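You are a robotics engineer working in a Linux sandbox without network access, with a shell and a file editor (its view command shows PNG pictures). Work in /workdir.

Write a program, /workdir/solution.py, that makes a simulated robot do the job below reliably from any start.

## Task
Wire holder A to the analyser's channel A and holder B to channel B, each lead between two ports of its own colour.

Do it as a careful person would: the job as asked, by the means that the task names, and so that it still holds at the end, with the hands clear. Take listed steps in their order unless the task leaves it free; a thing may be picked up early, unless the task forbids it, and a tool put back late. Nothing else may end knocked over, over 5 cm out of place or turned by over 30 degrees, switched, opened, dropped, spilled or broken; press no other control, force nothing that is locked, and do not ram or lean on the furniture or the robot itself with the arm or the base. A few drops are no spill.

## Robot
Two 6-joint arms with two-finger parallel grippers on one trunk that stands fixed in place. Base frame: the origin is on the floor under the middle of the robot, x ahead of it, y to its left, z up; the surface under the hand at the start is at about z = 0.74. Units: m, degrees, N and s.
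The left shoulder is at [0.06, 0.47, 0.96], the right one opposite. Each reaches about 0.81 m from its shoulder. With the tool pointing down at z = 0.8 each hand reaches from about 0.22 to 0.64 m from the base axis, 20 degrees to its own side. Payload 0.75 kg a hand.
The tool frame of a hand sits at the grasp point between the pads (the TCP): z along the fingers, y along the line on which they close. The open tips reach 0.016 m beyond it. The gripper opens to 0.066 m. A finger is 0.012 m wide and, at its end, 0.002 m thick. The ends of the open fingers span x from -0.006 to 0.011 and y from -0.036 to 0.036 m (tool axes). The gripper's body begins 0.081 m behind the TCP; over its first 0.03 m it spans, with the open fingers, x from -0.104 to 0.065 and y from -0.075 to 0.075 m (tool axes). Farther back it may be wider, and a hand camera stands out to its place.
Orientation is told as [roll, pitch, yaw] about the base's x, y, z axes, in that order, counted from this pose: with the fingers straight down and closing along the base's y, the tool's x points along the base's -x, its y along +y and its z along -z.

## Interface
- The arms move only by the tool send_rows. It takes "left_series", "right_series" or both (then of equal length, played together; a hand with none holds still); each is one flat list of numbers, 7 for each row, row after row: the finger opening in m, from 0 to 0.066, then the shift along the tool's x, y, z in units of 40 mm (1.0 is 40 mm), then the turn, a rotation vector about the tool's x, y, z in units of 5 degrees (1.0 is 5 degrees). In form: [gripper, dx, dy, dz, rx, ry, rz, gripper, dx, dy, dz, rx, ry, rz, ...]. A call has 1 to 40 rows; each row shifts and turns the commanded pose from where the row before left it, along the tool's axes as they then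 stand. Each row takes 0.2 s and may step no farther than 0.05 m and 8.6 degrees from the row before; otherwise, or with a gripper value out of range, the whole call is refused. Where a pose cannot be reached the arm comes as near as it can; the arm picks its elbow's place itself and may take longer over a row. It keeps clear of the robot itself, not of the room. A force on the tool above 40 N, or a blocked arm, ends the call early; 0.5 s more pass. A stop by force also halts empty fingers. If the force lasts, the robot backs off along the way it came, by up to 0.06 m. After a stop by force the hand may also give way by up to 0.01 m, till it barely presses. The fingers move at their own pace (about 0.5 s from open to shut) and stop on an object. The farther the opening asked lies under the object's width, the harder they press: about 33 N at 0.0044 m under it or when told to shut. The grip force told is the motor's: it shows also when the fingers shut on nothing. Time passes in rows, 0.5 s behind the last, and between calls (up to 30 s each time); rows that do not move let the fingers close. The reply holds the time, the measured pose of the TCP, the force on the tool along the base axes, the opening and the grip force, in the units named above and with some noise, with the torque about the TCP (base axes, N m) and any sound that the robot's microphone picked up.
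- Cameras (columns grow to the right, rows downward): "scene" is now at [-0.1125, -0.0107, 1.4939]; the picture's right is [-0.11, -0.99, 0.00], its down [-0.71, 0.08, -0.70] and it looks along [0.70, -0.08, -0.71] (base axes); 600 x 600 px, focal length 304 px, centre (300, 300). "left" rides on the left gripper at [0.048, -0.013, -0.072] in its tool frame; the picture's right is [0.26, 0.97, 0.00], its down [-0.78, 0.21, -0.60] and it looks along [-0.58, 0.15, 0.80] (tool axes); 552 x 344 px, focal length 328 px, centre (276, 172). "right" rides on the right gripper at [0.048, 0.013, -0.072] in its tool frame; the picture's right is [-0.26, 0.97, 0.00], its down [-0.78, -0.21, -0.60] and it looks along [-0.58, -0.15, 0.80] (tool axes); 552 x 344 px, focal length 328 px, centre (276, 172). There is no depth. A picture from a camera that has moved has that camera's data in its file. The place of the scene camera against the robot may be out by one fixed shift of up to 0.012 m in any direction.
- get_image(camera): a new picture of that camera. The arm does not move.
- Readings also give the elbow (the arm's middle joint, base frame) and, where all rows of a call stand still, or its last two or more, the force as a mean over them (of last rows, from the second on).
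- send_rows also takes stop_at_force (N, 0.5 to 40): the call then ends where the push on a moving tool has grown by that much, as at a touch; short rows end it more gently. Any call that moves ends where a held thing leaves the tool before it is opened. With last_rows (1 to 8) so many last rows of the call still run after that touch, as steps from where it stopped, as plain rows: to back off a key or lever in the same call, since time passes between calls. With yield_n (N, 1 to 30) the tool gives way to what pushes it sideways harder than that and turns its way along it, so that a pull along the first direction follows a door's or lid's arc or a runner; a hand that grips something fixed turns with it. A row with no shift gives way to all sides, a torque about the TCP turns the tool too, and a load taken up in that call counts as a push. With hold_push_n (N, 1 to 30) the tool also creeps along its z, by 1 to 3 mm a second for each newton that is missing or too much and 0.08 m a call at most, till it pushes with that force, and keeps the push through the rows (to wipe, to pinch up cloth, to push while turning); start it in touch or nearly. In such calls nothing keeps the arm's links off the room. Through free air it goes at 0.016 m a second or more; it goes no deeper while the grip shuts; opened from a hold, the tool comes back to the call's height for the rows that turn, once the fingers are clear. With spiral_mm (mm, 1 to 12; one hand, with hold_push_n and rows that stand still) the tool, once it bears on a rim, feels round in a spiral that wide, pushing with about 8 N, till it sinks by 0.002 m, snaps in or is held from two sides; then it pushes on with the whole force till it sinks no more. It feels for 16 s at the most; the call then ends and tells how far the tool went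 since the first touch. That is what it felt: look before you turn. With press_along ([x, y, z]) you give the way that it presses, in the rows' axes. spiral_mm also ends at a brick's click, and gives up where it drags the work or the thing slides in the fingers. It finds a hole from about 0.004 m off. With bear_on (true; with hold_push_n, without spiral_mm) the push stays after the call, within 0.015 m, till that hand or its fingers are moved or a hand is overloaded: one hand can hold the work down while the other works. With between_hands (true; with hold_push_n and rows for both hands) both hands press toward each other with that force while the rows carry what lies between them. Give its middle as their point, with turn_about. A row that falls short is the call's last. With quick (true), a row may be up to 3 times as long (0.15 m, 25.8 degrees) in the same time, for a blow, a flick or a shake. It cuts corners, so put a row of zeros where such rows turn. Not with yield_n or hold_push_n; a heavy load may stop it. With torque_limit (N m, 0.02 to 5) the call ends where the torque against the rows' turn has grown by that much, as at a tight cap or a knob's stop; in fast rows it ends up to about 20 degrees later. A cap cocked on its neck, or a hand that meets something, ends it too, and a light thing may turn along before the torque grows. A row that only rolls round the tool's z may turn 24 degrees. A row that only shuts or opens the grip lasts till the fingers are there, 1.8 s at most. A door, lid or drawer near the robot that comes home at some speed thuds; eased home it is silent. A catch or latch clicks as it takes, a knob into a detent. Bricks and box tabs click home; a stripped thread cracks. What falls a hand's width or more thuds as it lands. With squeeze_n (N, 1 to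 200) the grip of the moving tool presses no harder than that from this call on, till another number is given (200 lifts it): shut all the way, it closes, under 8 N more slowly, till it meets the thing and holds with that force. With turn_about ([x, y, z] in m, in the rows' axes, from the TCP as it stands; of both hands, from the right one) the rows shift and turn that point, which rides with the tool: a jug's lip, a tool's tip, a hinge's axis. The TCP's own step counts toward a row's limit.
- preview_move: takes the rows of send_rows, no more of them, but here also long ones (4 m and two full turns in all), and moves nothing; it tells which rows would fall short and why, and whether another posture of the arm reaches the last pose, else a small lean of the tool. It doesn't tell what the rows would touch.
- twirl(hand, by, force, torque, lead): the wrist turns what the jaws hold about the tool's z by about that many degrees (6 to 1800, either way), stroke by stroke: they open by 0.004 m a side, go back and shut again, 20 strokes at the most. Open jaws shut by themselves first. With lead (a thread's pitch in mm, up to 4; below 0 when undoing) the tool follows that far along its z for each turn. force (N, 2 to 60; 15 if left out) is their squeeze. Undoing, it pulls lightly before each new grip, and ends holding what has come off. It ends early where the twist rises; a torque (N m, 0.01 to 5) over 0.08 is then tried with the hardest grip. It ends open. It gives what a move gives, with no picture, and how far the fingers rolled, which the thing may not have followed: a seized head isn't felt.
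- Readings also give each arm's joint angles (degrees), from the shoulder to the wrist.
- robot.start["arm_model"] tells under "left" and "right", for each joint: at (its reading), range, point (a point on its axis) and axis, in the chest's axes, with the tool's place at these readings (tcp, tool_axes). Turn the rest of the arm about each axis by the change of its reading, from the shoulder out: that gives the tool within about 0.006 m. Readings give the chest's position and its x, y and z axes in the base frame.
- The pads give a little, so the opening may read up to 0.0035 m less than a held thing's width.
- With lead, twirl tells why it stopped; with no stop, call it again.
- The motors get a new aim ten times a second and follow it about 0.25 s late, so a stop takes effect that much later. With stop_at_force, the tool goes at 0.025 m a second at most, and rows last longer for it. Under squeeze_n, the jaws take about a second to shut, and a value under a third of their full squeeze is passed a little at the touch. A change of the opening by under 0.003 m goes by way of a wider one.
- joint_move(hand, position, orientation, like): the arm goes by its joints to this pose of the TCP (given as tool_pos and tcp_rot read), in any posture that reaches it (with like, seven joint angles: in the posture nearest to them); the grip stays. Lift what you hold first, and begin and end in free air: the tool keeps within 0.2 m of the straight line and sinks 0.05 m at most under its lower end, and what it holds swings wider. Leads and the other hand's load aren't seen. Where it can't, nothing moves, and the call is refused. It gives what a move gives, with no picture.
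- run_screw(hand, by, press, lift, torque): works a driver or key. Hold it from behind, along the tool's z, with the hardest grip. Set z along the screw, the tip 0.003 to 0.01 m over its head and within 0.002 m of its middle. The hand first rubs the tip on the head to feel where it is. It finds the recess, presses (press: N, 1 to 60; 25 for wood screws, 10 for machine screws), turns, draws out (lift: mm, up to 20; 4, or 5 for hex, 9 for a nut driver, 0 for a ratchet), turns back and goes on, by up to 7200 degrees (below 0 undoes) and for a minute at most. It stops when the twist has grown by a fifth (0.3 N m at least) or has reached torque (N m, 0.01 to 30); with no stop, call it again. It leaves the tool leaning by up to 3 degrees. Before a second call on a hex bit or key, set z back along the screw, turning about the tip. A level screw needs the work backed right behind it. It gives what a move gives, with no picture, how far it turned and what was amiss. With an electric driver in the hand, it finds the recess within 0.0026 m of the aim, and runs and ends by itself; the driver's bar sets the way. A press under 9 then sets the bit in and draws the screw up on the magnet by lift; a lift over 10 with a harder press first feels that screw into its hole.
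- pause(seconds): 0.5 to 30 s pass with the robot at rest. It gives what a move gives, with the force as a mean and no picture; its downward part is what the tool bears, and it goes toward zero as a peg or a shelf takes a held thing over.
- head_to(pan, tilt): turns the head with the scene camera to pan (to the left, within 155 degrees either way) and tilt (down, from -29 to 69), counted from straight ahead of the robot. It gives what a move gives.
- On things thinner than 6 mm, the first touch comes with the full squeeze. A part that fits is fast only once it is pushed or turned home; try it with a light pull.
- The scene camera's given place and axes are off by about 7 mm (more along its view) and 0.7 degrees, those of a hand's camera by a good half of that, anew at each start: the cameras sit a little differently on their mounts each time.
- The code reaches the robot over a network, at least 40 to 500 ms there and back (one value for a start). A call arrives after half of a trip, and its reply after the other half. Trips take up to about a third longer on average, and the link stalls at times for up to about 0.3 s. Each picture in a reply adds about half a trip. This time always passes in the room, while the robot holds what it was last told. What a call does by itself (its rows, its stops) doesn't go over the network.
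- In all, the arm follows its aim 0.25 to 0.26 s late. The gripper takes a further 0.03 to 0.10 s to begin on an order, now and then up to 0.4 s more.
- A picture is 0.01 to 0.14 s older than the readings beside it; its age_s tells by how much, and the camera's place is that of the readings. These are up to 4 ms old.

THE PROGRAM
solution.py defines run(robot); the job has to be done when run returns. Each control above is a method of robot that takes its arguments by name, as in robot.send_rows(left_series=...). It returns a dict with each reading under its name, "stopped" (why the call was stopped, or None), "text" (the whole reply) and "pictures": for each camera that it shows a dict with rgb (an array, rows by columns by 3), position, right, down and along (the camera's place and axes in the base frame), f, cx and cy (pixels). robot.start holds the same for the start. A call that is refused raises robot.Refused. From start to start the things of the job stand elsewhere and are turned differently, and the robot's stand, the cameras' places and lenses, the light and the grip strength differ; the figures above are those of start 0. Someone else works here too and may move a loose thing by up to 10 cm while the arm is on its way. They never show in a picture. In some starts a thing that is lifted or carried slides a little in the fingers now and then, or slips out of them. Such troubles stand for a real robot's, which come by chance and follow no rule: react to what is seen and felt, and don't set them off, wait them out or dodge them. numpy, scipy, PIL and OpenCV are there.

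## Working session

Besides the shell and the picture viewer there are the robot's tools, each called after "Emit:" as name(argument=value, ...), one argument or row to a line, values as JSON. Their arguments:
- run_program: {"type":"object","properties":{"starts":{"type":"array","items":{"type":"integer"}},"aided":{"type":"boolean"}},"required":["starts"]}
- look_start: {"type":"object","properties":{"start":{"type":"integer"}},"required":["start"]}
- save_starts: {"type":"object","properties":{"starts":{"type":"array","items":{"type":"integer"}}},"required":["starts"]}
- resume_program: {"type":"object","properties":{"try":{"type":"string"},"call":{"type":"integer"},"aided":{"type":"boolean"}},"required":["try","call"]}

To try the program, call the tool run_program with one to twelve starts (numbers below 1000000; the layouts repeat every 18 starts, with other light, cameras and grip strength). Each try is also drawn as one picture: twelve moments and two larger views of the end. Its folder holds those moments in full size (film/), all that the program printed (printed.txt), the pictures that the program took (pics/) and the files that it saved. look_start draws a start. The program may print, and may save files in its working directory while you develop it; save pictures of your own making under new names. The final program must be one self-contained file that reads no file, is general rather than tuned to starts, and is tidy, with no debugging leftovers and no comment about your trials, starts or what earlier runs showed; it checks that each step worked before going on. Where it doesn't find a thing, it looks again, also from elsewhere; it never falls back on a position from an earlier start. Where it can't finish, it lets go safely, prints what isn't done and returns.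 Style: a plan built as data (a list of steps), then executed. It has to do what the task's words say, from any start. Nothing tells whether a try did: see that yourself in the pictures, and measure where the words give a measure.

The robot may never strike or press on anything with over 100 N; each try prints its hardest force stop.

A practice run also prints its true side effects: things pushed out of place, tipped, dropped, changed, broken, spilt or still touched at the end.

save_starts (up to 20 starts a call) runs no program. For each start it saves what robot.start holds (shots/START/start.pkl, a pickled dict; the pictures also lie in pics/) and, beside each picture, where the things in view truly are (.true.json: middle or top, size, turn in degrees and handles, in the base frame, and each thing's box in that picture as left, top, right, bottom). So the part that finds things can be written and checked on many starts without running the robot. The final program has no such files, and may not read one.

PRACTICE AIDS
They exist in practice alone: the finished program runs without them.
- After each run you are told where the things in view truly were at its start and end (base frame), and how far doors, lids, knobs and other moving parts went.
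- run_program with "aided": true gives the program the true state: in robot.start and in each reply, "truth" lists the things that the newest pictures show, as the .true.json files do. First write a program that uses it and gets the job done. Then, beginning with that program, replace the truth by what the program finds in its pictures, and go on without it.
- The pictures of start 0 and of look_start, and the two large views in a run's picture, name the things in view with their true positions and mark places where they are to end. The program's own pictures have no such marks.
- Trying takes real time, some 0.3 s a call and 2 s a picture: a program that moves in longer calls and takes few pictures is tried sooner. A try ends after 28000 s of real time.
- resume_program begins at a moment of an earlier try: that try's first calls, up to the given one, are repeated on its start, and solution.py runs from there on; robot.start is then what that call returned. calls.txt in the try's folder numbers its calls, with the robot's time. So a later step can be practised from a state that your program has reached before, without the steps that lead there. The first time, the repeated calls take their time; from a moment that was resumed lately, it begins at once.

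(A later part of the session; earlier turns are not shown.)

Emit:
run_program(
  starts=[600,601,602,603,604,605,606,607,608,609,610,611],
)

```text
start 600: the program ran to its end; ended at 1159 s after 774 calls; force stops 0; side effects: none; picture: runs/024_start600/film.png
truly, at the start (base frame, m): red lead middle [0.303, 0.102, 0.743]; red plug middle [0.321, 0.268, 0.746], turned 109.0 degrees; red plug middle [0.284, -0.064, 0.746], turned 153.0 degrees; black lead middle [0.375, 0.173, 0.743]; black plug middle [0.354, 0.339, 0.746], turned 136.0 degrees; black plug middle [0.395, 0.008, 0.746], turned -175.0 degrees; yellow lead middle [0.457, 0.102, 0.743]; yellow plug middle [0.486, 0.265, 0.746], turned 155.0 degrees; yellow plug middle [0.428, -0.062, 0.746], turned 131.0 degrees; red lead middle [0.468, -0.367, 0.746]; red plug middle [0.456, -0.2, 0.746], turned -176.0 degrees; red plug middle [0.481, -0.533, 0.746], turned 5.0 degrees; black lead middle [0.44, -0.297, 0.743]; black plug middle [0.412, -0.133, 0.746], turned 173.0 degrees; black plug middle [0.468, -0.462, 0.746], turned 18.0 degrees; yellow lead middle [0.331, -0.292, 0.743]
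truly, at the end (base frame, m): red lead middle [0.423, 0.13, 0.776]; red plug middle [0.499, 0.23, 0.785], turned -95.0 degrees; red plug middle [0.499, 0.025, 0.785], turned 90.0 degrees; black lead middle [0.431, 0.093, 0.762]; black plug middle [0.499, 0.19, 0.785], turned -90.0 degrees; black plug middle [0.499, -0.015, 0.785], turned -92.0 degrees; yellow lead middle [0.425, 0.053, 0.772]; yellow plug middle [0.498, 0.15, 0.785], turned 88.0 degrees; yellow plug middle [0.497, -0.055, 0.785], turned -93.0 degrees; red lead middle [0.424, -0.243, 0.776]; red plug middle [0.499, -0.145, 0.785], turned -87.0 degrees; red plug middle [0.499, -0.35, 0.785], turned 90.0 degrees; black lead middle [0.425, -0.283, 0.772]; black plug middle [0.499, -0.185, 0.785], turned -89.0 degrees; black plug middle [0.498, -0.39, 0.785], turned -88.0 degrees; yellow lead middle [0.423, -0.325, 0.775]
Planning anew: the yellow plug is not where it was.
Both holders are wired.

start 601: the program ran to its end; ended at 1242 s after 795 calls; force stops 0; side effects: none; picture: runs/024_start601/film.png
truly, at the start (base frame, m): red lead middle [0.292, 0.015, 0.745]; red plug middle [0.306, 0.181, 0.746], turned 174.0 degrees; red plug middle [0.288, -0.152, 0.746], turned -1.0 degrees; black lead middle [0.342, 0.086, 0.743]; black plug middle [0.39, 0.245, 0.746], turned 141.0 degrees; black plug middle [0.293, -0.074, 0.746], turned -7.0 degrees; yellow lead middle [0.449, 0.119, 0.743]; yellow plug middle [0.479, 0.282, 0.746], turned 154.0 degrees; yellow plug middle [0.419, -0.045, 0.746], turned 131.0 degrees; red lead middle [0.422, -0.21, 0.744]; red plug middle [0.458, -0.046, 0.746], turned 167.0 degrees; red plug middle [0.388, -0.373, 0.746], turned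 -4.0 degrees; black lead middle [0.419, -0.332, 0.743]; black plug middle [0.436, -0.166, 0.746], turned -12.0 degrees; black plug middle [0.404, -0.498, 0.746], turned 174.0 degrees; yellow lead middle [0.313, -0.355, 0.743]
truly, at the end (base frame, m): red lead middle [0.426, 0.125, 0.773]; red plug middle [0.498, 0.23, 0.785], turned -95.0 degrees; red plug middle [0.499, 0.025, 0.785], turned 91.0 degrees; black lead middle [0.43, 0.087, 0.773]; black plug middle [0.499, 0.19, 0.785], turned -94.0 degrees; black plug middle [0.499, -0.015, 0.785], turned -88.0 degrees; yellow lead middle [0.444, 0.053, 0.767]; yellow plug middle [0.498, 0.15, 0.785], turned 91.0 degrees; yellow plug middle [0.498, -0.054, 0.785], turned 89.0 degrees; red lead middle [0.429, -0.24, 0.769]; red plug middle [0.499, -0.145, 0.785], turned -90.0 degrees; red plug middle [0.499, -0.35, 0.785], turned 87.0 degrees; black lead middle [0.438, -0.295, 0.77]; black plug middle [0.498, -0.185, 0.785], turned -91.0 degrees; black plug middle [0.498, -0.39, 0.785], turned -89.0 degrees; yellow lead middle [0.43, -0.327, 0.772]
Both holders are wired.

start 602: the program ran to its end; ended at 1061 s after 848 calls; force stops 0; side effects: none; picture: runs/024_start602/film.png
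truly, at the start (base frame, m): red lead middle [0.325, 0.252, 0.743]; red plug middle [0.315, 0.419, 0.746], turned 119.0 degrees; red plug middle [0.335, 0.085, 0.746], turned 163.0 degrees; black lead middle [0.414, 0.191, 0.743]; black plug middle [0.4, 0.357, 0.746], turned 145.0 degrees; black plug middle [0.428, 0.024, 0.746], turned 177.0 degrees; yellow lead middle [0.436, 0.252, 0.744]; yellow plug middle [0.485, 0.409, 0.746], turned 161.0 degrees; yellow plug middle [0.382, 0.097, 0.746], turned -23.0 degrees; red lead middle [0.29, -0.184, 0.743]; red plug middle [0.286, -0.017, 0.746], turned 119.0 degrees; red plug middle [0.295, -0.351, 0.746], turned 160.0 degrees; black lead middle [0.367, -0.227, 0.743]; black plug middle [0.372, -0.06, 0.746], turned 130.0 degrees; black plug middle [0.361, -0.394, 0.746], turned 167.0 degrees; yellow lead middle [0.314, -0.393, 0.743]
truly, at the end (base frame, m): red lead middle [0.375, 0.183, 0.774]; red plug middle [0.448, 0.28, 0.785], turned 92.0 degrees; red plug middle [0.448, 0.075, 0.785], turned -87.0 degrees; black lead middle [0.376, 0.143, 0.768]; black plug middle [0.449, 0.24, 0.785], turned 92.0 degrees; yellow lead middle [0.375, 0.102, 0.769]; yellow plug middle [0.448, 0.2, 0.785], turned -107.0 degrees; red lead middle [0.372, -0.194, 0.774]; red plug middle [0.448, -0.095, 0.785], turned 86.0 degrees; red plug middle [0.448, -0.3, 0.785], turned 92.0 degrees; black lead middle [0.374, -0.234, 0.773]; black plug middle [0.449, -0.135, 0.785], turned -88.0 degrees; black plug middle [0.449, -0.34, 0.785], turned -90.0 degrees; yellow lead middle [0.388, -0.268, 0.783]; yellow plug middle [0.448, -0.175, 0.785], turned -89.0 degrees; yellow plug middle [0.447, -0.38, 0.785], turned -90.0 degrees
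Both holders are wired.

start 603: the program ran to its end; ended at 1209 s after 877 calls; force stops 0; side effects: none; picture: runs/024_start603/film.png
truly, at the start (base frame, m): red lead middle [0.28, 0.122, 0.743]; red plug middle [0.272, 0.289, 0.746], turned 118.0 degrees; red plug middle [0.288, -0.045, 0.746], turned 162.0 degrees; black lead middle [0.419, 0.206, 0.743]; black plug middle [0.468, 0.366, 0.746], turned 112.0 degrees; black plug middle [0.37, 0.047, 0.746], turned 161.0 degrees; yellow lead middle [0.493, 0.175, 0.743]; yellow plug middle [0.519, 0.339, 0.746], turned 155.0 degrees; yellow plug middle [0.467, 0.011, 0.746], turned 132.0 degrees; red lead middle [0.399, -0.223, 0.743]; red plug middle [0.419, -0.057, 0.746], turned 109.0 degrees; red plug middle [0.38, -0.389, 0.746], turned 153.0 degrees; black lead middle [0.467, -0.3, 0.743]; black plug middle [0.484, -0.134, 0.746], turned 124.0 degrees; black plug middle [0.45, -0.466, 0.746], turned 172.0 degrees; yellow lead middle [0.292, -0.31, 0.743]
truly, at the end (base frame, m): red lead middle [0.422, 0.131, 0.775]; red plug middle [0.498, 0.025, 0.785], turned 88.0 degrees; black lead middle [0.427, 0.095, 0.773]; black plug middle [0.499, -0.015, 0.785], turned -91.0 degrees; yellow lead middle [0.428, 0.053, 0.769]; yellow plug middle [0.498, -0.055, 0.785], turned 86.0 degrees; red lead middle [0.425, -0.244, 0.772]; red plug middle [0.498, -0.145, 0.785], turned -90.0 degrees; red plug middle [0.499, -0.35, 0.785], turned -50.0 degrees; black lead middle [0.431, -0.289, 0.769]; black plug middle [0.499, -0.185, 0.785], turned 92.0 degrees; black plug middle [0.499, -0.39, 0.785], turned 88.0 degrees; yellow lead middle [0.423, -0.324, 0.775]; yellow plug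 middle [0.498, -0.225, 0.785], turned -89.0 degrees; yellow plug middle [0.498, -0.43, 0.785], turned -88.0 degrees; sealed battery carton middle [0.44, 0.582, 0.8], turned 0.0 degrees
Both holders are wired.

start 604: the program ran to its end; ended at 1129 s after 804 calls; force stops 0; side effects: none; picture: runs/024_start604/film.png
truly, at the start (base frame, m): red lead middle [0.359, 0.12, 0.743]; red plug middle [0.299, 0.276, 0.746], turned 29.0 degrees; red plug middle [0.426, -0.034, 0.746], turned -163.0 degrees; black lead middle [0.247, -0.014, 0.743]; black plug middle [0.222, 0.151, 0.746], turned 138.0 degrees; black plug middle [0.273, -0.179, 0.746], turned -173.0 degrees; yellow lead middle [0.394, -0.014, 0.743]; yellow plug middle [0.404, 0.144, 0.746], turned -22.0 degrees; yellow plug middle [0.4, -0.176, 0.746], turned 178.0 degrees; red lead middle [0.373, -0.488, 0.744]; red plug middle [0.409, -0.326, 0.746], turned -11.0 degrees; red plug middle [0.341, -0.653, 0.746], turned 167.0 degrees; black lead middle [0.398, -0.325, 0.743]; black plug middle [0.431, -0.161, 0.746], turned 57.0 degrees; black plug middle [0.386, -0.492, 0.746], turned 168.0 degrees; yellow lead middle [0.282, -0.433, 0.743]
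truly, at the end (base frame, m): red lead middle [0.374, 0.033, 0.773]; red plug middle [0.448, 0.13, 0.785], turned 94.0 degrees; black lead middle [0.374, -0.01, 0.773]; black plug middle [0.449, 0.09, 0.785], turned -90.0 degrees; yellow lead middle [0.373, -0.049, 0.775]; yellow plug middle [0.447, 0.05, 0.785], turned -92.0 degrees; yellow plug middle [0.448, -0.155, 0.785], turned -87.0 degrees; red lead middle [0.381, -0.35, 0.769]; red plug middle [0.448, -0.245, 0.785], turned 92.0 degrees; red plug middle [0.449, -0.45, 0.785], turned 89.0 degrees; black lead middle [0.378, -0.388, 0.763]; black plug middle [0.449, -0.285, 0.785], turned -90.0 degrees; black plug middle [0.448, -0.49, 0.785], turned 94.0 degrees; yellow lead middle [0.379, -0.418, 0.778]; yellow plug middle [0.448, -0.53, 0.785], turned -89.0 degrees; sealed battery carton middle [0.39, 0.482, 0.8], turned 0.0 degrees
Planning anew: the yellow plug is not where it was.
Both holders are wired.

start 605: the program ran to its end; ended at 1035 s after 679 calls; force stops 0; side effects: none; picture: runs/024_start605/film.png
truly, at the start (base frame, m): red lead middle [0.36, 0.198, 0.747]; red plug middle [0.414, 0.355, 0.746], turned 162.0 degrees; red plug middle [0.313, 0.037, 0.746], turned -17.0 degrees; black lead middle [0.34, 0.095, 0.743]; black plug middle [0.365, 0.26, 0.746], turned 169.0 degrees; black plug middle [0.316, -0.071, 0.746], turned 102.0 degrees; yellow lead middle [0.494, 0.161, 0.743]; yellow plug middle [0.507, 0.326, 0.746], turned 160.0 degrees; yellow plug middle [0.481, -0.005, 0.746], turned 137.0 degrees; red lead middle [0.372, -0.22, 0.743]; red plug middle [0.406, -0.061, 0.746], turned 177.0 degrees; red plug middle [0.34, -0.383, 0.746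], turned 165.0 degrees; black lead middle [0.399, -0.212, 0.744]; black plug middle [0.357, -0.05, 0.746], turned -155.0 degrees; black plug middle [0.419, -0.379, 0.746], turned 10.0 degrees; yellow lead middle [0.303, -0.373, 0.743]
truly, at the end (base frame, m): red lead middle [0.422, 0.131, 0.777]; red plug middle [0.499, 0.23, 0.785], turned 90.0 degrees; red plug middle [0.499, 0.025, 0.785], turned -90.0 degrees; black lead middle [0.422, 0.091, 0.779]; black plug middle [0.499, 0.19, 0.785], turned -89.0 degrees; black plug middle [0.499, -0.015, 0.785], turned -90.0 degrees; yellow lead middle [0.427, 0.055, 0.771]; yellow plug middle [0.498, 0.15, 0.785], turned 90.0 degrees; yellow plug middle [0.498, -0.055, 0.785], turned 91.0 degrees; red lead middle [0.423, -0.245, 0.774]; red plug middle [0.499, -0.145, 0.785], turned 89.0 degrees; red plug middle [0.499, -0.35, 0.785], turned 177.0 degrees; black lead middle [0.424, -0.283, 0.773]; black plug middle [0.499, -0.185, 0.785], turned 91.0 degrees; black plug middle [0.498, -0.39, 0.785], turned -91.0 degrees; yellow lead middle [0.425, -0.326, 0.774]
Both holders are wired.

start 606: the program ran to its end; ended at 959 s after 672 calls; force stops 0; side effects: none; picture: runs/024_start606/film.png
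truly, at the start (base frame, m): red lead middle [0.265, 0.182, 0.743]; red plug middle [0.267, 0.348, 0.746], turned 115.0 degrees; red plug middle [0.264, 0.014, 0.746], turned 159.0 degrees; black lead middle [0.332, 0.2, 0.743]; black plug middle [0.329, 0.367, 0.746], turned 130.0 degrees; black plug middle [0.335, 0.033, 0.746], turned 179.0 degrees; yellow lead middle [0.41, 0.198, 0.743]; yellow plug middle [0.427, 0.363, 0.746], turned 159.0 degrees; yellow plug middle [0.393, 0.033, 0.746], turned 136.0 degrees; red lead middle [0.32, -0.336, 0.743]; red plug middle [0.329, -0.169, 0.746], turned 114.0 degrees; red plug middle [0.311, -0.503, 0.746], turned 156.0 degrees; black lead middle [0.365, -0.224, 0.743]; black plug middle [0.383, -0.058, 0.746], turned 124.0 degrees; black plug middle [0.346, -0.39, 0.746], turned 162.0 degrees; yellow lead middle [0.228, -0.198, 0.743]
truly, at the end (base frame, m): red lead middle [0.374, 0.181, 0.771]; red plug middle [0.449, 0.075, 0.785], turned -90.0 degrees; black lead middle [0.375, 0.143, 0.775]; black plug middle [0.449, 0.035, 0.785], turned -90.0 degrees; yellow lead middle [0.377, 0.106, 0.773]; yellow plug middle [0.448, -0.005, 0.785], turned -90.0 degrees; red lead middle [0.394, -0.202, 0.769]; red plug middle [0.449, -0.095, 0.785], turned 90.0 degrees; black lead middle [0.374, -0.234, 0.773]; black plug middle [0.449, -0.135, 0.785], turned 90.0 degrees; yellow lead middle [0.373, -0.274, 0.775]; yellow plug middle [0.448, -0.175, 0.785], turned -91.0 degrees; yellow plug middle [0.448, -0.38, 0.785], turned -90.0 degrees; sealed battery carton middle [0.39, 0.632, 0.8], turned 0.0 degrees; sealed battery carton middle [0.39, 0.688, 0.8], turned 0.0 degrees; carton comb middle [0.39, 0.66, 0.755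], turned -90.0 degrees
Both holders are wired.

start 607: the program ran to its end; ended at 922 s after 660 calls; force stops 0; side effects: none; picture: runs/024_start607/film.png
truly, at the start (base frame, m): red lead middle [0.328, 0.15, 0.743]; red plug middle [0.33, 0.317, 0.746], turned 115.0 degrees; red plug middle [0.326, -0.017, 0.746], turned 159.0 degrees; black lead middle [0.389, 0.072, 0.743]; black plug middle [0.365, 0.237, 0.746], turned 141.0 degrees; black plug middle [0.414, -0.094, 0.746], turned -173.0 degrees; yellow lead middle [0.457, 0.16, 0.743]; yellow plug middle [0.44, 0.325, 0.746], turned 170.0 degrees; yellow plug middle [0.474, -0.005, 0.746], turned 147.0 degrees; red lead middle [0.287, -0.314, 0.744]; red plug middle [0.332, -0.154, 0.746], turned 50.0 degrees; red plug middle [0.27, -0.482, 0.746], turned 166.0 degrees; black lead middle [0.481, -0.364, 0.743]; black plug middle [0.449, -0.2, 0.746], turned 140.0 degrees; yellow lead middle [0.282, -0.242, 0.743]; yellow plug middle [0.272, -0.076, 0.746], turned 168.0 degrees
truly, at the end (base frame, m): red lead middle [0.422, 0.131, 0.775]; red plug middle [0.498, 0.23, 0.785], turned 98.0 degrees; red plug middle [0.498, 0.025, 0.785], turned 81.0 degrees; black lead middle [0.422, 0.089, 0.774]; black plug middle [0.499, 0.19, 0.785], turned -88.0 degrees; yellow lead middle [0.426, 0.054, 0.772]; yellow plug middle [0.498, 0.15, 0.785], turned -91.0 degrees; red lead middle [0.422, -0.246, 0.77]; black lead middle [0.425, -0.286, 0.768]; black plug middle [0.499, -0.39, 0.785], turned 89.0 degrees; yellow lead middle [0.422, -0.324, 0.773]; yellow plug middle [0.497, -0.43, 0.785], turned -93.0 degrees; sealed battery carton middle [0.44, 0.582, 0.8], turned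 0.0 degrees; sealed battery carton middle [0.44, 0.638, 0.8], turned 0.0 degrees; carton comb middle [0.44, 0.61, 0.755], turned -90.0 degrees; yellow shelf tray right inner wall middle [0.44, 0.73, 0.741], turned to -0.0 degrees (shut 90.0, open 0.0)
truly, parts that move: yellow shelf tray right inner wall turns from 90 (shut) to 0 (open) degrees: -0 at the start, -0 to -0 on the way, -0 at the end
Both holders are wired.

start 608: the program ran to its end; ended at 1002 s after 650 calls; force stops 0; side effects: none; picture: runs/024_start608/film.png
truly, at the start (base frame, m): red lead middle [0.264, 0.191, 0.743]; red plug middle [0.26, 0.358, 0.746], turned 117.0 degrees; red plug middle [0.268, 0.024, 0.746], turned 161.0 degrees; black lead middle [0.316, 0.158, 0.743]; black plug middle [0.304, 0.324, 0.746], turned 133.0 degrees; black plug middle [0.327, -0.009, 0.746], turned -178.0 degrees; yellow lead middle [0.363, 0.229, 0.743]; yellow plug middle [0.376, 0.394, 0.746], turned 160.0 degrees; yellow plug middle [0.35, 0.063, 0.746], turned 137.0 degrees; red lead middle [0.415, -0.266, 0.743]; red plug middle [0.406, -0.1, 0.746], turned 119.0 degrees; red plug middle [0.423, -0.433, 0.746], turned 162.0 degrees; black lead middle [0.299, -0.254, 0.743]; black plug middle [0.29, -0.087, 0.746], turned 178.0 degrees; black plug middle [0.297, -0.42, 0.746], turned 4.0 degrees; yellow lead middle [0.322, -0.359, 0.743]
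truly, at the end (base frame, m): red lead middle [0.373, 0.181, 0.775]; red plug middle [0.449, 0.28, 0.785], turned 89.0 degrees; red plug middle [0.449, 0.075, 0.785], turned 87.0 degrees; black lead middle [0.373, 0.141, 0.774]; black plug middle [0.449, 0.24, 0.785], turned -91.0 degrees; black plug middle [0.448, 0.035, 0.785], turned -90.0 degrees; yellow lead middle [0.375, 0.103, 0.771]; yellow plug middle [0.448, 0.2, 0.785], turned 90.0 degrees; red lead middle [0.396, -0.206, 0.766]; red plug middle [0.449, -0.3, 0.785], turned 91.0 degrees; black lead middle [0.379, -0.239, 0.771]; black plug middle [0.449, -0.135, 0.785], turned -91.0 degrees; black plug middle [0.449, -0.34, 0.785], turned 87.0 degrees; yellow lead middle [0.386, -0.283, 0.771]; yellow plug middle [0.448, -0.175, 0.785], turned 91.0 degrees; yellow plug middle [0.448, -0.38, 0.785], turned 83.0 degrees
Both holders are wired.

start 609: the program ran to its end; ended at 934 s after 729 calls; force stops 0; side effects: none; picture: runs/024_start609/film.png
truly, at the start (base frame, m): red lead middle [0.245, 0.105, 0.743]; red plug middle [0.232, 0.271, 0.746], turned 120.0 degrees; red plug middle [0.258, -0.062, 0.746], turned 164.0 degrees; black lead middle [0.346, 0.058, 0.743]; black plug middle [0.312, 0.221, 0.746], turned 144.0 degrees; yellow lead middle [0.409, 0.134, 0.743]; yellow plug middle [0.407, 0.3, 0.746], turned 165.0 degrees; yellow plug middle [0.411, -0.032, 0.746], turned 142.0 degrees; red lead middle [0.375, -0.446, 0.743]; red plug middle [0.314, -0.291, 0.746], turned 142.0 degrees; red plug middle [0.436, -0.602, 0.746], turned -179.0 degrees; black lead middle [0.337, -0.324, 0.743]; black plug middle [0.307, -0.159, 0.746], turned 151.0 degrees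; yellow lead middle [0.362, -0.512, 0.745]
truly, at the end (base frame, m): red lead middle [0.373, 0.081, 0.774]; red plug middle [0.449, 0.18, 0.785], turned -90.0 degrees; red plug middle [0.449, -0.025, 0.785], turned -90.0 degrees; black lead middle [0.373, 0.04, 0.776]; black plug middle [0.449, 0.14, 0.785], turned 91.0 degrees; yellow lead middle [0.376, 0.005, 0.773]; yellow plug middle [0.448, 0.1, 0.785], turned 92.0 degrees; red lead middle [0.391, -0.3, 0.765]; red plug middle [0.448, -0.4, 0.785], turned -78.0 degrees; black lead middle [0.382, -0.33, 0.769]; black plug middle [0.449, -0.235, 0.785], turned -89.0 degrees; black plug middle [0.448, -0.44, 0.785], turned -90.0 degrees; yellow lead middle [0.388, -0.373, 0.769]; yellow plug middle [0.447, -0.48, 0.785], turned -90.0 degrees; sealed battery carton middle [0.39, 0.532, 0.8], turned 0.0 degrees; sealed battery carton middle [0.39, 0.588, 0.8], turned 0.0 degrees
truly, parts that move: yellow shelf tray right inner wall turns from 90 (shut) to 0 (open) degrees: -0 at the start, -0 to -0 on the way, -0 at the end
Both holders are wired.

start 610: the program ran to its end; ended at 954 s after 701 calls; force stops 0; side effects: none; picture: runs/024_start610/film.png
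truly, at the start (base frame, m): red lead middle [0.392, 0.167, 0.743]; red plug middle [0.402, 0.334, 0.746], turned 112.0 degrees; red plug middle [0.382, 0.001, 0.746], turned 156.0 degrees; black lead middle [0.475, 0.02, 0.743]; black plug middle [0.433, 0.181, 0.746], turned 88.0 degrees; black plug middle [0.517, -0.142, 0.746], turned -167.0 degrees; yellow lead middle [0.467, 0.076, 0.744]; yellow plug middle [0.489, 0.24, 0.746], turned -7.0 degrees; yellow plug middle [0.453, -0.09, 0.746], turned 177.0 degrees; red lead middle [0.384, -0.282, 0.743]; red plug middle [0.386, -0.115, 0.746], turned 115.0 degrees; red plug middle [0.382, -0.449, 0.746], turned 159.0 degrees; black lead middle [0.505, -0.389, 0.743]; black plug middle [0.503, -0.222, 0.746], turned 130.0 degrees; black plug middle [0.507, -0.556, 0.746], turned 179.0 degrees; yellow lead middle [0.342, -0.436, 0.743]
truly, at the end (base frame, m): red lead middle [0.474, 0.081, 0.771]; red plug middle [0.549, 0.18, 0.785], turned -90.0 degrees; red plug middle [0.549, -0.025, 0.785], turned -91.0 degrees; black lead middle [0.476, 0.038, 0.769]; black plug middle [0.549, 0.14, 0.785], turned 89.0 degrees; black plug middle [0.549, -0.065, 0.785], turned -90.0 degrees; yellow lead middle [0.478, 0.007, 0.774]; yellow plug middle [0.548, 0.1, 0.785], turned -91.0 degrees; yellow plug middle [0.548, -0.105, 0.785], turned -90.0 degrees; red lead middle [0.472, -0.294, 0.775]; red plug middle [0.548, -0.195, 0.785], turned 88.0 degrees; red plug middle [0.548, -0.4, 0.785], turned 83.0 degrees; black lead middle [0.497, -0.342, 0.766]; black plug middle [0.548, -0.44, 0.785], turned -87.0 degrees; yellow lead middle [0.475, -0.375, 0.772]; yellow plug middle [0.548, -0.48, 0.785], turned 95.0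 degrees
Both holders are wired.

start 611: the program ran to its end; ended at 1343 s after 911 calls; force stops 0; side effects: none; picture: runs/024_start611/film.png
truly, at the start (base frame, m): red lead middle [0.272, 0.133, 0.743]; red plug middle [0.277, 0.3, 0.746], turned 114.0 degrees; red plug middle [0.267, -0.034, 0.746], turned 158.0 degrees; black lead middle [0.375, 0.204, 0.743]; black plug middle [0.327, 0.364, 0.746], turned 159.0 degrees; black plug middle [0.424, 0.044, 0.746], turned -164.0 degrees; yellow lead middle [0.408, 0.122, 0.744]; yellow plug middle [0.416, 0.288, 0.746], turned 123.0 degrees; yellow plug middle [0.431, -0.044, 0.746], turned 178.0 degrees; red lead middle [0.406, -0.382, 0.743]; red plug middle [0.425, -0.216, 0.746], turned 109.0 degrees; red plug middle [0.387, -0.548, 0.746], turned 153.0 degrees; black lead middle [0.346, -0.295, 0.743]; black plug middle [0.364, -0.129, 0.746], turned 123.0 degrees; black plug middle [0.328, -0.461, 0.746], turned 172.0 degrees; yellow lead middle [0.274, -0.299, 0.743]
truly, at the end (base frame, m): red lead middle [0.378, 0.185, 0.775]; red plug middle [0.449, 0.28, 0.785], turned 95.0 degrees; red plug middle [0.449, 0.075, 0.785], turned -91.0 degrees; black lead middle [0.373, 0.138, 0.775]; black plug middle [0.449, 0.24, 0.785], turned -88.0 degrees; black plug middle [0.449, 0.035, 0.785], turned -91.0 degrees; yellow lead middle [0.373, 0.099, 0.77]; yellow plug middle [0.448, 0.2, 0.785], turned 89.0 degrees; yellow plug middle [0.448, -0.005, 0.785], turned 89.0 degrees; red lead middle [0.377, -0.206, 0.768]; red plug middle [0.449, -0.095, 0.785], turned 88.0 degrees; red plug middle [0.448, -0.3, 0.785], turned 90.0 degrees; black lead middle [0.384,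 -0.243, 0.769]; black plug middle [0.449, -0.135, 0.785], turned 92.0 degrees; black plug middle [0.449, -0.34, 0.785], turned 91.0 degrees; yellow lead middle [0.386, -0.272, 0.762]
Planning anew: the fingers did not get hold of the yellow lead.
Both holders are wired.
```

Emit:
run_program(
  starts=[612,613,614,615,616,617],
)

```text
start 612: the program ran to its end; ended at 932 s after 751 calls; force stops 0; side effects: none; picture: runs/025_start612/film.png
truly, at the start (base frame, m): red lead middle [0.338, 0.229, 0.743]; red plug middle [0.363, 0.393, 0.746], turned 29.0 degrees; red plug middle [0.323, 0.062, 0.746], turned 166.0 degrees; black lead middle [0.331, 0.06, 0.743]; black plug middle [0.354, 0.226, 0.746], turned 154.0 degrees; black plug middle [0.297, -0.103, 0.746], turned 166.0 degrees; yellow lead middle [0.416, 0.162, 0.743]; yellow plug middle [0.403, 0.328, 0.746], turned 169.0 degrees; yellow plug middle [0.43, -0.003, 0.746], turned 146.0 degrees; red lead middle [0.44, -0.247, 0.743]; red plug middle [0.414, -0.082, 0.746], turned 131.0 degrees; red plug middle [0.468, -0.412, 0.746], turned 32.0 degrees; black lead middle [0.468, -0.38, 0.743]; black plug middle [0.437, -0.213, 0.746], turned 21.0 degrees; black plug middle [0.536, -0.532, 0.746], turned -166.0 degrees; yellow lead middle [0.328, -0.338, 0.743]
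truly, at the end (base frame, m): red lead middle [0.423, 0.13, 0.774]; red plug middle [0.499, 0.23, 0.785], turned 91.0 degrees; red plug middle [0.499, 0.025, 0.785], turned 92.0 degrees; black lead middle [0.429, 0.088, 0.77]; black plug middle [0.498, 0.19, 0.785], turned 91.0 degrees; yellow lead middle [0.43, 0.057, 0.772]; yellow plug middle [0.498, 0.15, 0.785], turned -91.0 degrees; red lead middle [0.424, -0.244, 0.769]; black lead middle [0.424, -0.289, 0.77]; black plug middle [0.499, -0.39, 0.785], turned 87.0 degrees; yellow lead middle [0.424, -0.326, 0.774]; yellow plug middle [0.497, -0.43, 0.785], turned -79.0 degrees; sealed battery carton middle [0.44, 0.582, 0.8], turned 0.0 degrees; sealed battery carton middle [0.44, 0.638, 0.8], turned 0.0 degrees; carton comb middle [0.44, 0.61, 0.755], turned -90.0 degrees; yellow shelf tray right inner wall middle [0.44, 0.73, 0.741], turned to -0.0 degrees (shut 90.0, open 0.0)
truly, parts that move: yellow shelf tray right inner wall turns from 90 (shut) to 0 (open) degrees: -0 at the start, -0 to -0 on the way, -0 at the end
Both holders are wired.

start 613: the program ran to its end; ended at 844 s after 683 calls; force stops 0; side effects: none; picture: runs/025_start613/film.png
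truly, at the start (base frame, m): red lead middle [0.278, 0.086, 0.743]; red plug middle [0.288, 0.252, 0.746], turned 112.0 degrees; red plug middle [0.267, -0.081, 0.746], turned 156.0 degrees; black lead middle [0.414, 0.073, 0.743]; black plug middle [0.398, 0.239, 0.746], turned 82.0 degrees; black plug middle [0.436, -0.093, 0.746], turned -178.0 degrees; yellow lead middle [0.48, 0.208, 0.743]; yellow plug middle [0.521, 0.368, 0.746], turned 150.0 degrees; yellow plug middle [0.439, 0.047, 0.746], turned 82.0 degrees; red lead middle [0.468, -0.233, 0.743]; red plug middle [0.479, -0.066, 0.746], turned 112.0 degrees; red plug middle [0.457, -0.4, 0.746], turned 156.0 degrees; black lead middle [0.394, -0.275, 0.743]; black plug middle [0.376, -0.109, 0.746], turned 135.0 degrees; black plug middle [0.412, -0.441, 0.746], turned -176.0 degrees; yellow lead middle [0.333, -0.331, 0.743]
truly, at the end (base frame, m): red lead middle [0.423, 0.13, 0.774]; red plug middle [0.498, 0.23, 0.785], turned 103.0 degrees; red plug middle [0.499, 0.025, 0.785], turned 89.0 degrees; black lead middle [0.423, 0.088, 0.772]; black plug middle [0.498, 0.19, 0.785], turned -88.0 degrees; black plug middle [0.498, -0.015, 0.785], turned -89.0 degrees; yellow lead middle [0.426, 0.055, 0.77]; yellow plug middle [0.498, 0.15, 0.785], turned -91.0 degrees; yellow plug middle [0.498, -0.055, 0.785], turned -91.0 degrees; red lead middle [0.425, -0.245, 0.769]; red plug middle [0.498, -0.145, 0.785], turned 93.0 degrees; red plug middle [0.499, -0.35, 0.785], turned 93.0 degrees; black lead middle [0.423, -0.284, 0.773]; black plug middle [0.498, -0.185, 0.785], turned -90.0 degrees; black plug middle [0.499, -0.39, 0.785], turned -90.0 degrees; yellow lead middle [0.424, -0.325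, 0.774]
Both holders are wired.

start 614: the program ran to its end; ended at 907 s after 643 calls; force stops 0; side effects: none; picture: runs/025_start614/film.png
truly, at the start (base frame, m): red lead middle [0.331, 0.062, 0.743]; red plug middle [0.316, 0.228, 0.746], turned 121.0 degrees; red plug middle [0.347, -0.104, 0.746], turned 165.0 degrees; black lead middle [0.42, 0.085, 0.743]; black plug middle [0.437, 0.251, 0.746], turned 123.0 degrees; black plug middle [0.403, -0.081, 0.746], turned 172.0 degrees; yellow lead middle [0.497, 0.015, 0.743]; yellow plug middle [0.517, 0.179, 0.746], turned 158.0 degrees; yellow plug middle [0.478, -0.15, 0.746], turned 135.0 degrees; red lead middle [0.381, -0.373, 0.743]; red plug middle [0.334, -0.213, 0.746], turned 134.0 degrees; red plug middle [0.429, -0.533, 0.746], turned 175.0 degrees; black lead middle [0.475, -0.405, 0.743]; black plug middle [0.484, -0.239, 0.746], turned 128.0 degrees; black plug middle [0.466, -0.572, 0.746], turned 165.0 degrees; yellow lead middle [0.435, -0.502, 0.743]
truly, at the end (base frame, m): red lead middle [0.473, 0.031, 0.775]; red plug middle [0.548, 0.13, 0.785], turned 89.0 degrees; red plug middle [0.549, -0.075, 0.785], turned -90.0 degrees; black lead middle [0.472, -0.008, 0.778]; black plug middle [0.549, 0.09, 0.785], turned -91.0 degrees; black plug middle [0.548, -0.115, 0.785], turned -89.0 degrees; yellow lead middle [0.475, -0.048, 0.774]; yellow plug middle [0.548, 0.05, 0.785], turned -92.0 degrees; yellow plug middle [0.548, -0.155, 0.785], turned -90.0 degrees; red lead middle [0.472, -0.345, 0.773]; red plug middle [0.548, -0.245, 0.785], turned 90.0 degrees; red plug middle [0.548, -0.45, 0.785], turned -89.0 degrees; black lead middle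 [0.48, -0.39, 0.772]; black plug middle [0.549, -0.285, 0.785], turned 92.0 degrees; black plug middle [0.549, -0.49, 0.785], turned -79.0 degrees; yellow lead middle [0.488, -0.431, 0.771]
truly, parts that move: yellow shelf tray right front ear turns from 90 (shut) to 0 (open) degrees: 0 at the start, 0 to 0 on the way, 0 at the end; yellow shelf tray right inner wall turns from 90 (shut) to 0 (open) degrees: -0 at the start, -0 to -0 on the way, -0 at the end
Both holders are wired.

start 615: the program ran to its end; ended at 875 s after 714 calls; force stops 0; side effects: none; picture: runs/025_start615/film.png
truly, at the start (base frame, m): red lead middle [0.359, 0.215, 0.743]; red plug middle [0.302, 0.371, 0.746], turned 105.0 degrees; red plug middle [0.416, 0.057, 0.746], turned -164.0 degrees; black lead middle [0.287, 0.021, 0.743]; black plug middle [0.297, 0.188, 0.746], turned 126.0 degrees; black plug middle [0.277, -0.146, 0.746], turned 175.0 degrees; yellow lead middle [0.399, 0.099, 0.744]; yellow plug middle [0.433, 0.26, 0.746], turned 165.0 degrees; yellow plug middle [0.377, -0.067, 0.746], turned 85.0 degrees; red lead middle [0.413, -0.443, 0.743]; red plug middle [0.408, -0.277, 0.746], turned 117.0 degrees; red plug middle [0.418, -0.611, 0.746], turned 161.0 degrees; black lead middle [0.366, -0.418, 0.743]; black plug middle [0.345, -0.252, 0.746], turned 136.0 degrees; black plug middle [0.386, -0.584, 0.746], turned -175.0 degrees; yellow lead middle [0.231, -0.346, 0.743]
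truly, at the end (base frame, m): red lead middle [0.375, 0.075, 0.767]; red plug middle [0.449, 0.18, 0.785], turned -81.0 degrees; red plug middle [0.449, -0.025, 0.785], turned -90.0 degrees; black lead middle [0.375, 0.038, 0.774]; black plug middle [0.449, 0.14, 0.785], turned -94.0 degrees; black plug middle [0.448, -0.065, 0.785], turned -87.0 degrees; yellow lead middle [0.379, 0.009, 0.77]; yellow plug middle [0.448, 0.1, 0.785], turned -95.0 degrees; yellow plug middle [0.447, -0.104, 0.785], turned -92.0 degrees; red lead middle [0.397, -0.3, 0.763]; red plug middle [0.448, -0.195, 0.785], turned 89.0 degrees; red plug middle [0.449, -0.4, 0.785], turned 11.0 degrees; black lead middle [0.384, -0.338, 0.769]; black plug middle [0.449, -0.235, 0.785], turned 91.0 degrees; black plug middle [0.449, -0.44, 0.785], turned 89.0 degrees; yellow lead middle [0.373, -0.374, 0.775]
Both holders are wired.

start 616: the program ran to its end; ended at 1016 s after 725 calls; force stops 0; side effects: none; picture: runs/025_start616/film.png
truly, at the start (base frame, m): red lead middle [0.363, 0.139, 0.743]; red plug middle [0.401, 0.302, 0.746], turned 102.0 degrees; red plug middle [0.325, -0.023, 0.746], turned 146.0 degrees; black lead middle [0.464, 0.221, 0.743]; black plug middle [0.432, 0.384, 0.746], turned 177.0 degrees; black plug middle [0.499, 0.058, 0.746], turned 153.0 degrees; yellow lead middle [0.464, 0.175, 0.744]; yellow plug middle [0.482, 0.34, 0.746], turned 177.0 degrees; yellow plug middle [0.44, 0.011, 0.746], turned -7.0 degrees; red lead middle [0.356, -0.239, 0.743]; red plug middle [0.366, -0.072, 0.746], turned 112.0 degrees; red plug middle [0.346, -0.406, 0.746], turned 155.0 degrees; black lead middle [0.455, -0.305, 0.743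]; black plug middle [0.427, -0.14, 0.746], turned 139.0 degrees; black plug middle [0.482, -0.47, 0.746], turned -173.0 degrees; yellow lead middle [0.326, -0.408, 0.743]
truly, at the end (base frame, m): red lead middle [0.423, 0.131, 0.775]; red plug middle [0.498, 0.025, 0.785], turned -89.0 degrees; black lead middle [0.431, 0.097, 0.769]; black plug middle [0.499, 0.19, 0.785], turned -90.0 degrees; black plug middle [0.499, -0.015, 0.785], turned -90.0 degrees; yellow lead middle [0.433, 0.058, 0.771]; yellow plug middle [0.497, -0.054, 0.785], turned -92.0 degrees; red lead middle [0.422, -0.246, 0.774]; red plug middle [0.498, -0.145, 0.785], turned -89.0 degrees; red plug middle [0.498, -0.35, 0.785], turned 95.0 degrees; black lead middle [0.425, -0.286, 0.77]; black plug middle [0.499, -0.185, 0.785], turned 89.0 degrees; black plug middle [0.499, -0.39, 0.785], turned 88.0 degrees; yellow lead middle [0.425, -0.324, 0.773]; yellow plug middle [0.498, -0.225, 0.785], turned -89.0 degrees; yellow plug middle [0.498, -0.43, 0.785], turned -91.0 degrees
Planning anew: the yellow plug is not where it was.
Both holders are wired.

start 617: the program ran to its end; ended at 1098 s after 747 calls; force stops 0; side effects: none; picture: runs/025_start617/film.png
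truly, at the start (base frame, m): red lead middle [0.32, 0.055, 0.743]; red plug middle [0.324, 0.221, 0.746], turned 114.0 degrees; red plug middle [0.316, -0.112, 0.746], turned 158.0 degrees; black lead middle [0.454, 0.158, 0.743]; black plug middle [0.437, 0.321, 0.746], turned 2.0 degrees; black plug middle [0.481, -0.005, 0.746], turned 169.0 degrees; yellow lead middle [0.45, 0.146, 0.744]; yellow plug middle [0.501, 0.303, 0.746], turned 168.0 degrees; yellow plug middle [0.395, -0.01, 0.746], turned -18.0 degrees; red lead middle [0.373, -0.433, 0.743]; red plug middle [0.367, -0.266, 0.746], turned 171.0 degrees; red plug middle [0.379, -0.6, 0.746], turned 159.0 degrees; black lead middle [0.442, -0.443, 0.743]; black plug middle [0.43, -0.276, 0.746], turned 133.0 degrees; black plug middle [0.453, -0.61, 0.746], turned -178.0 degrees; yellow lead middle [0.365, -0.295, 0.745]
truly, at the end (base frame, m): red lead middle [0.423, 0.08, 0.773]; red plug middle [0.499, 0.18, 0.785], turned -91.0 degrees; red plug middle [0.499, -0.025, 0.785], turned -90.0 degrees; black lead middle [0.43, 0.045, 0.766]; black plug middle [0.499, 0.14, 0.785], turned -90.0 degrees; black plug middle [0.499, -0.065, 0.785], turned -91.0 degrees; yellow lead middle [0.432, 0.005, 0.768]; yellow plug middle [0.498, 0.1, 0.785], turned -92.0 degrees; yellow plug middle [0.498, -0.105, 0.785], turned -90.0 degrees; red lead middle [0.431, -0.302, 0.776]; red plug middle [0.499, -0.195, 0.785], turned 90.0 degrees; red plug middle [0.499, -0.4, 0.785], turned -96.0 degrees; black lead middle [0.448, -0.341, 0.767]; black plug middle [0.499, -0.235, 0.785], turned 90.0 degrees; black plug middle [0.498, -0.44, 0.785], turned -88.0 degrees; yellow lead middle [0.425, -0.371, 0.768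]
Both holders are wired.
```

```bash
cd /workdir; cat dev/p/*.py | cmp - solution.py && echo "solution.py is the final build"; for d in runs/024_* runs/025_*; do cmp -s $d/solution.py solution.py || echo "differs $d"; done; head -3 runs/024_start600/calls.txt | cut -c1-200; ls runs/024_start600/pics | tail -12; ls runs/024_start600; grep -c -i "thud\|pop\|left the tool\|stopped" runs/02[45]_*/calls.txt | tr '\n' ' '; echo; cat runs/02[45]_*/printed.txt | sort | uniq -c
```

```text
solution.py is the final build
1 0.8 s joint_move
2 3.7 s send_rows
3 4.7 s joint_move
784_right.json
784_right.png
796_right.json
796_right.png
820_right.json
820_right.png
823_right.json
823_right.png
828_left.json
828_left.png
831_left.json
831_left.png
calls.txt
film
film.png
pics
printed.txt
solution.py
runs/024_start600/calls.txt:0 runs/024_start601/calls.txt:0 runs/024_start602/calls.txt:0 runs/024_start603/calls.txt:0 runs/024_start604/calls.txt:0 runs/024_start605/calls.txt:0 runs/024_start606/calls.txt:0 runs/024_start607/calls.txt:0 runs/024_start608/calls.txt:0 runs/024_start609/calls.txt:0 runs/024_start610/calls.txt:0 runs/024_start611/calls.txt:0 runs/025_start612/calls.txt:0 runs/025_start613/calls.txt:0 runs/025_start614/calls.txt:0 runs/025_start615/calls.txt:0 runs/025_start616/calls.txt:0 runs/025_start617/calls.txt:0 
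     18 Both holders are wired.
      1 Planning anew: the fingers did not get hold of the yellow lead.
      3 Planning anew: the yellow plug is not where it was.
```

```bash
cd /workdir; ls runs | tail -20; ls runs/024_start600 runs/024_start600/pics | tail -30; ls runs/024_start600/film; cmp <(cat dev/p/*.py) solution.py && echo same
```

```text
023_start531
023_start532
024_start600
024_start601
024_start602
024_start603
024_start604
024_start605
024_start606
024_start607
024_start608
024_start609
024_start610
024_start611
025_start612
025_start613
025_start614
025_start615
025_start616
025_start617
707_right.json
707_right.png
728_right.json
728_right.png
731_right.json
731_right.png
734_right.json
734_right.png
740_left.json
740_left.png
743_left.json
743_left.png
746_left.json
746_left.png
751_right.json
751_right.png
761_right.json
761_right.png
784_right.json
784_right.png
796_right.json
796_right.png
820_right.json
820_right.png
823_right.json
823_right.png
828_left.json
828_left.png
831_left.json
831_left.png
00_0s.png
01_33s.png
02_81s.png
03_120s.png
04_175s.png
05_279s.png
06_389s.png
07_598s.png
08_702s.png
09_822s.png
10_1016s.png
11_1159s.png
same
```

```bash
cd /workdir; mkdir -p /tmp/m; cat > /tmp/m/mont.py <<'E'
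import glob,os,re
from PIL import Image, ImageDraw
runs=sorted(glob.glob('runs/024_*')+glob.glob('runs/025_*'))
for g in range(0,18,6):
    W,H=460,287
    M=Image.new('RGB',(W*4,H*6))
    for i,r in enumerate(runs[g:g+6]):
        ps=sorted([p for p in glob.glob(r+'/pics/*.png') if 'scene' not in p],key=lambda p:int(os.path.basename(p).split('_')[0]))[-4:]
        for j,p in enumerate(ps):
            im=Image.open(p).convert('RGB').resize((W,H),Image.LANCZOS)
            ImageDraw.Draw(im).text((4,4),r[-3:]+' '+os.path.basename(p),fill=(255,0,255))
            M.paste(im,(j*W,i*H))
    M.save(f'/tmp/m/end{g//6}.png')
E
python3 /tmp/m/mont.py; ls runs/024_start600; cat runs/024_start600/printed.txt
```

```text
calls.txt
film
film.png
pics
printed.txt
solution.py
Planning anew: the yellow plug is not where it was.
Both holders are wired.
```

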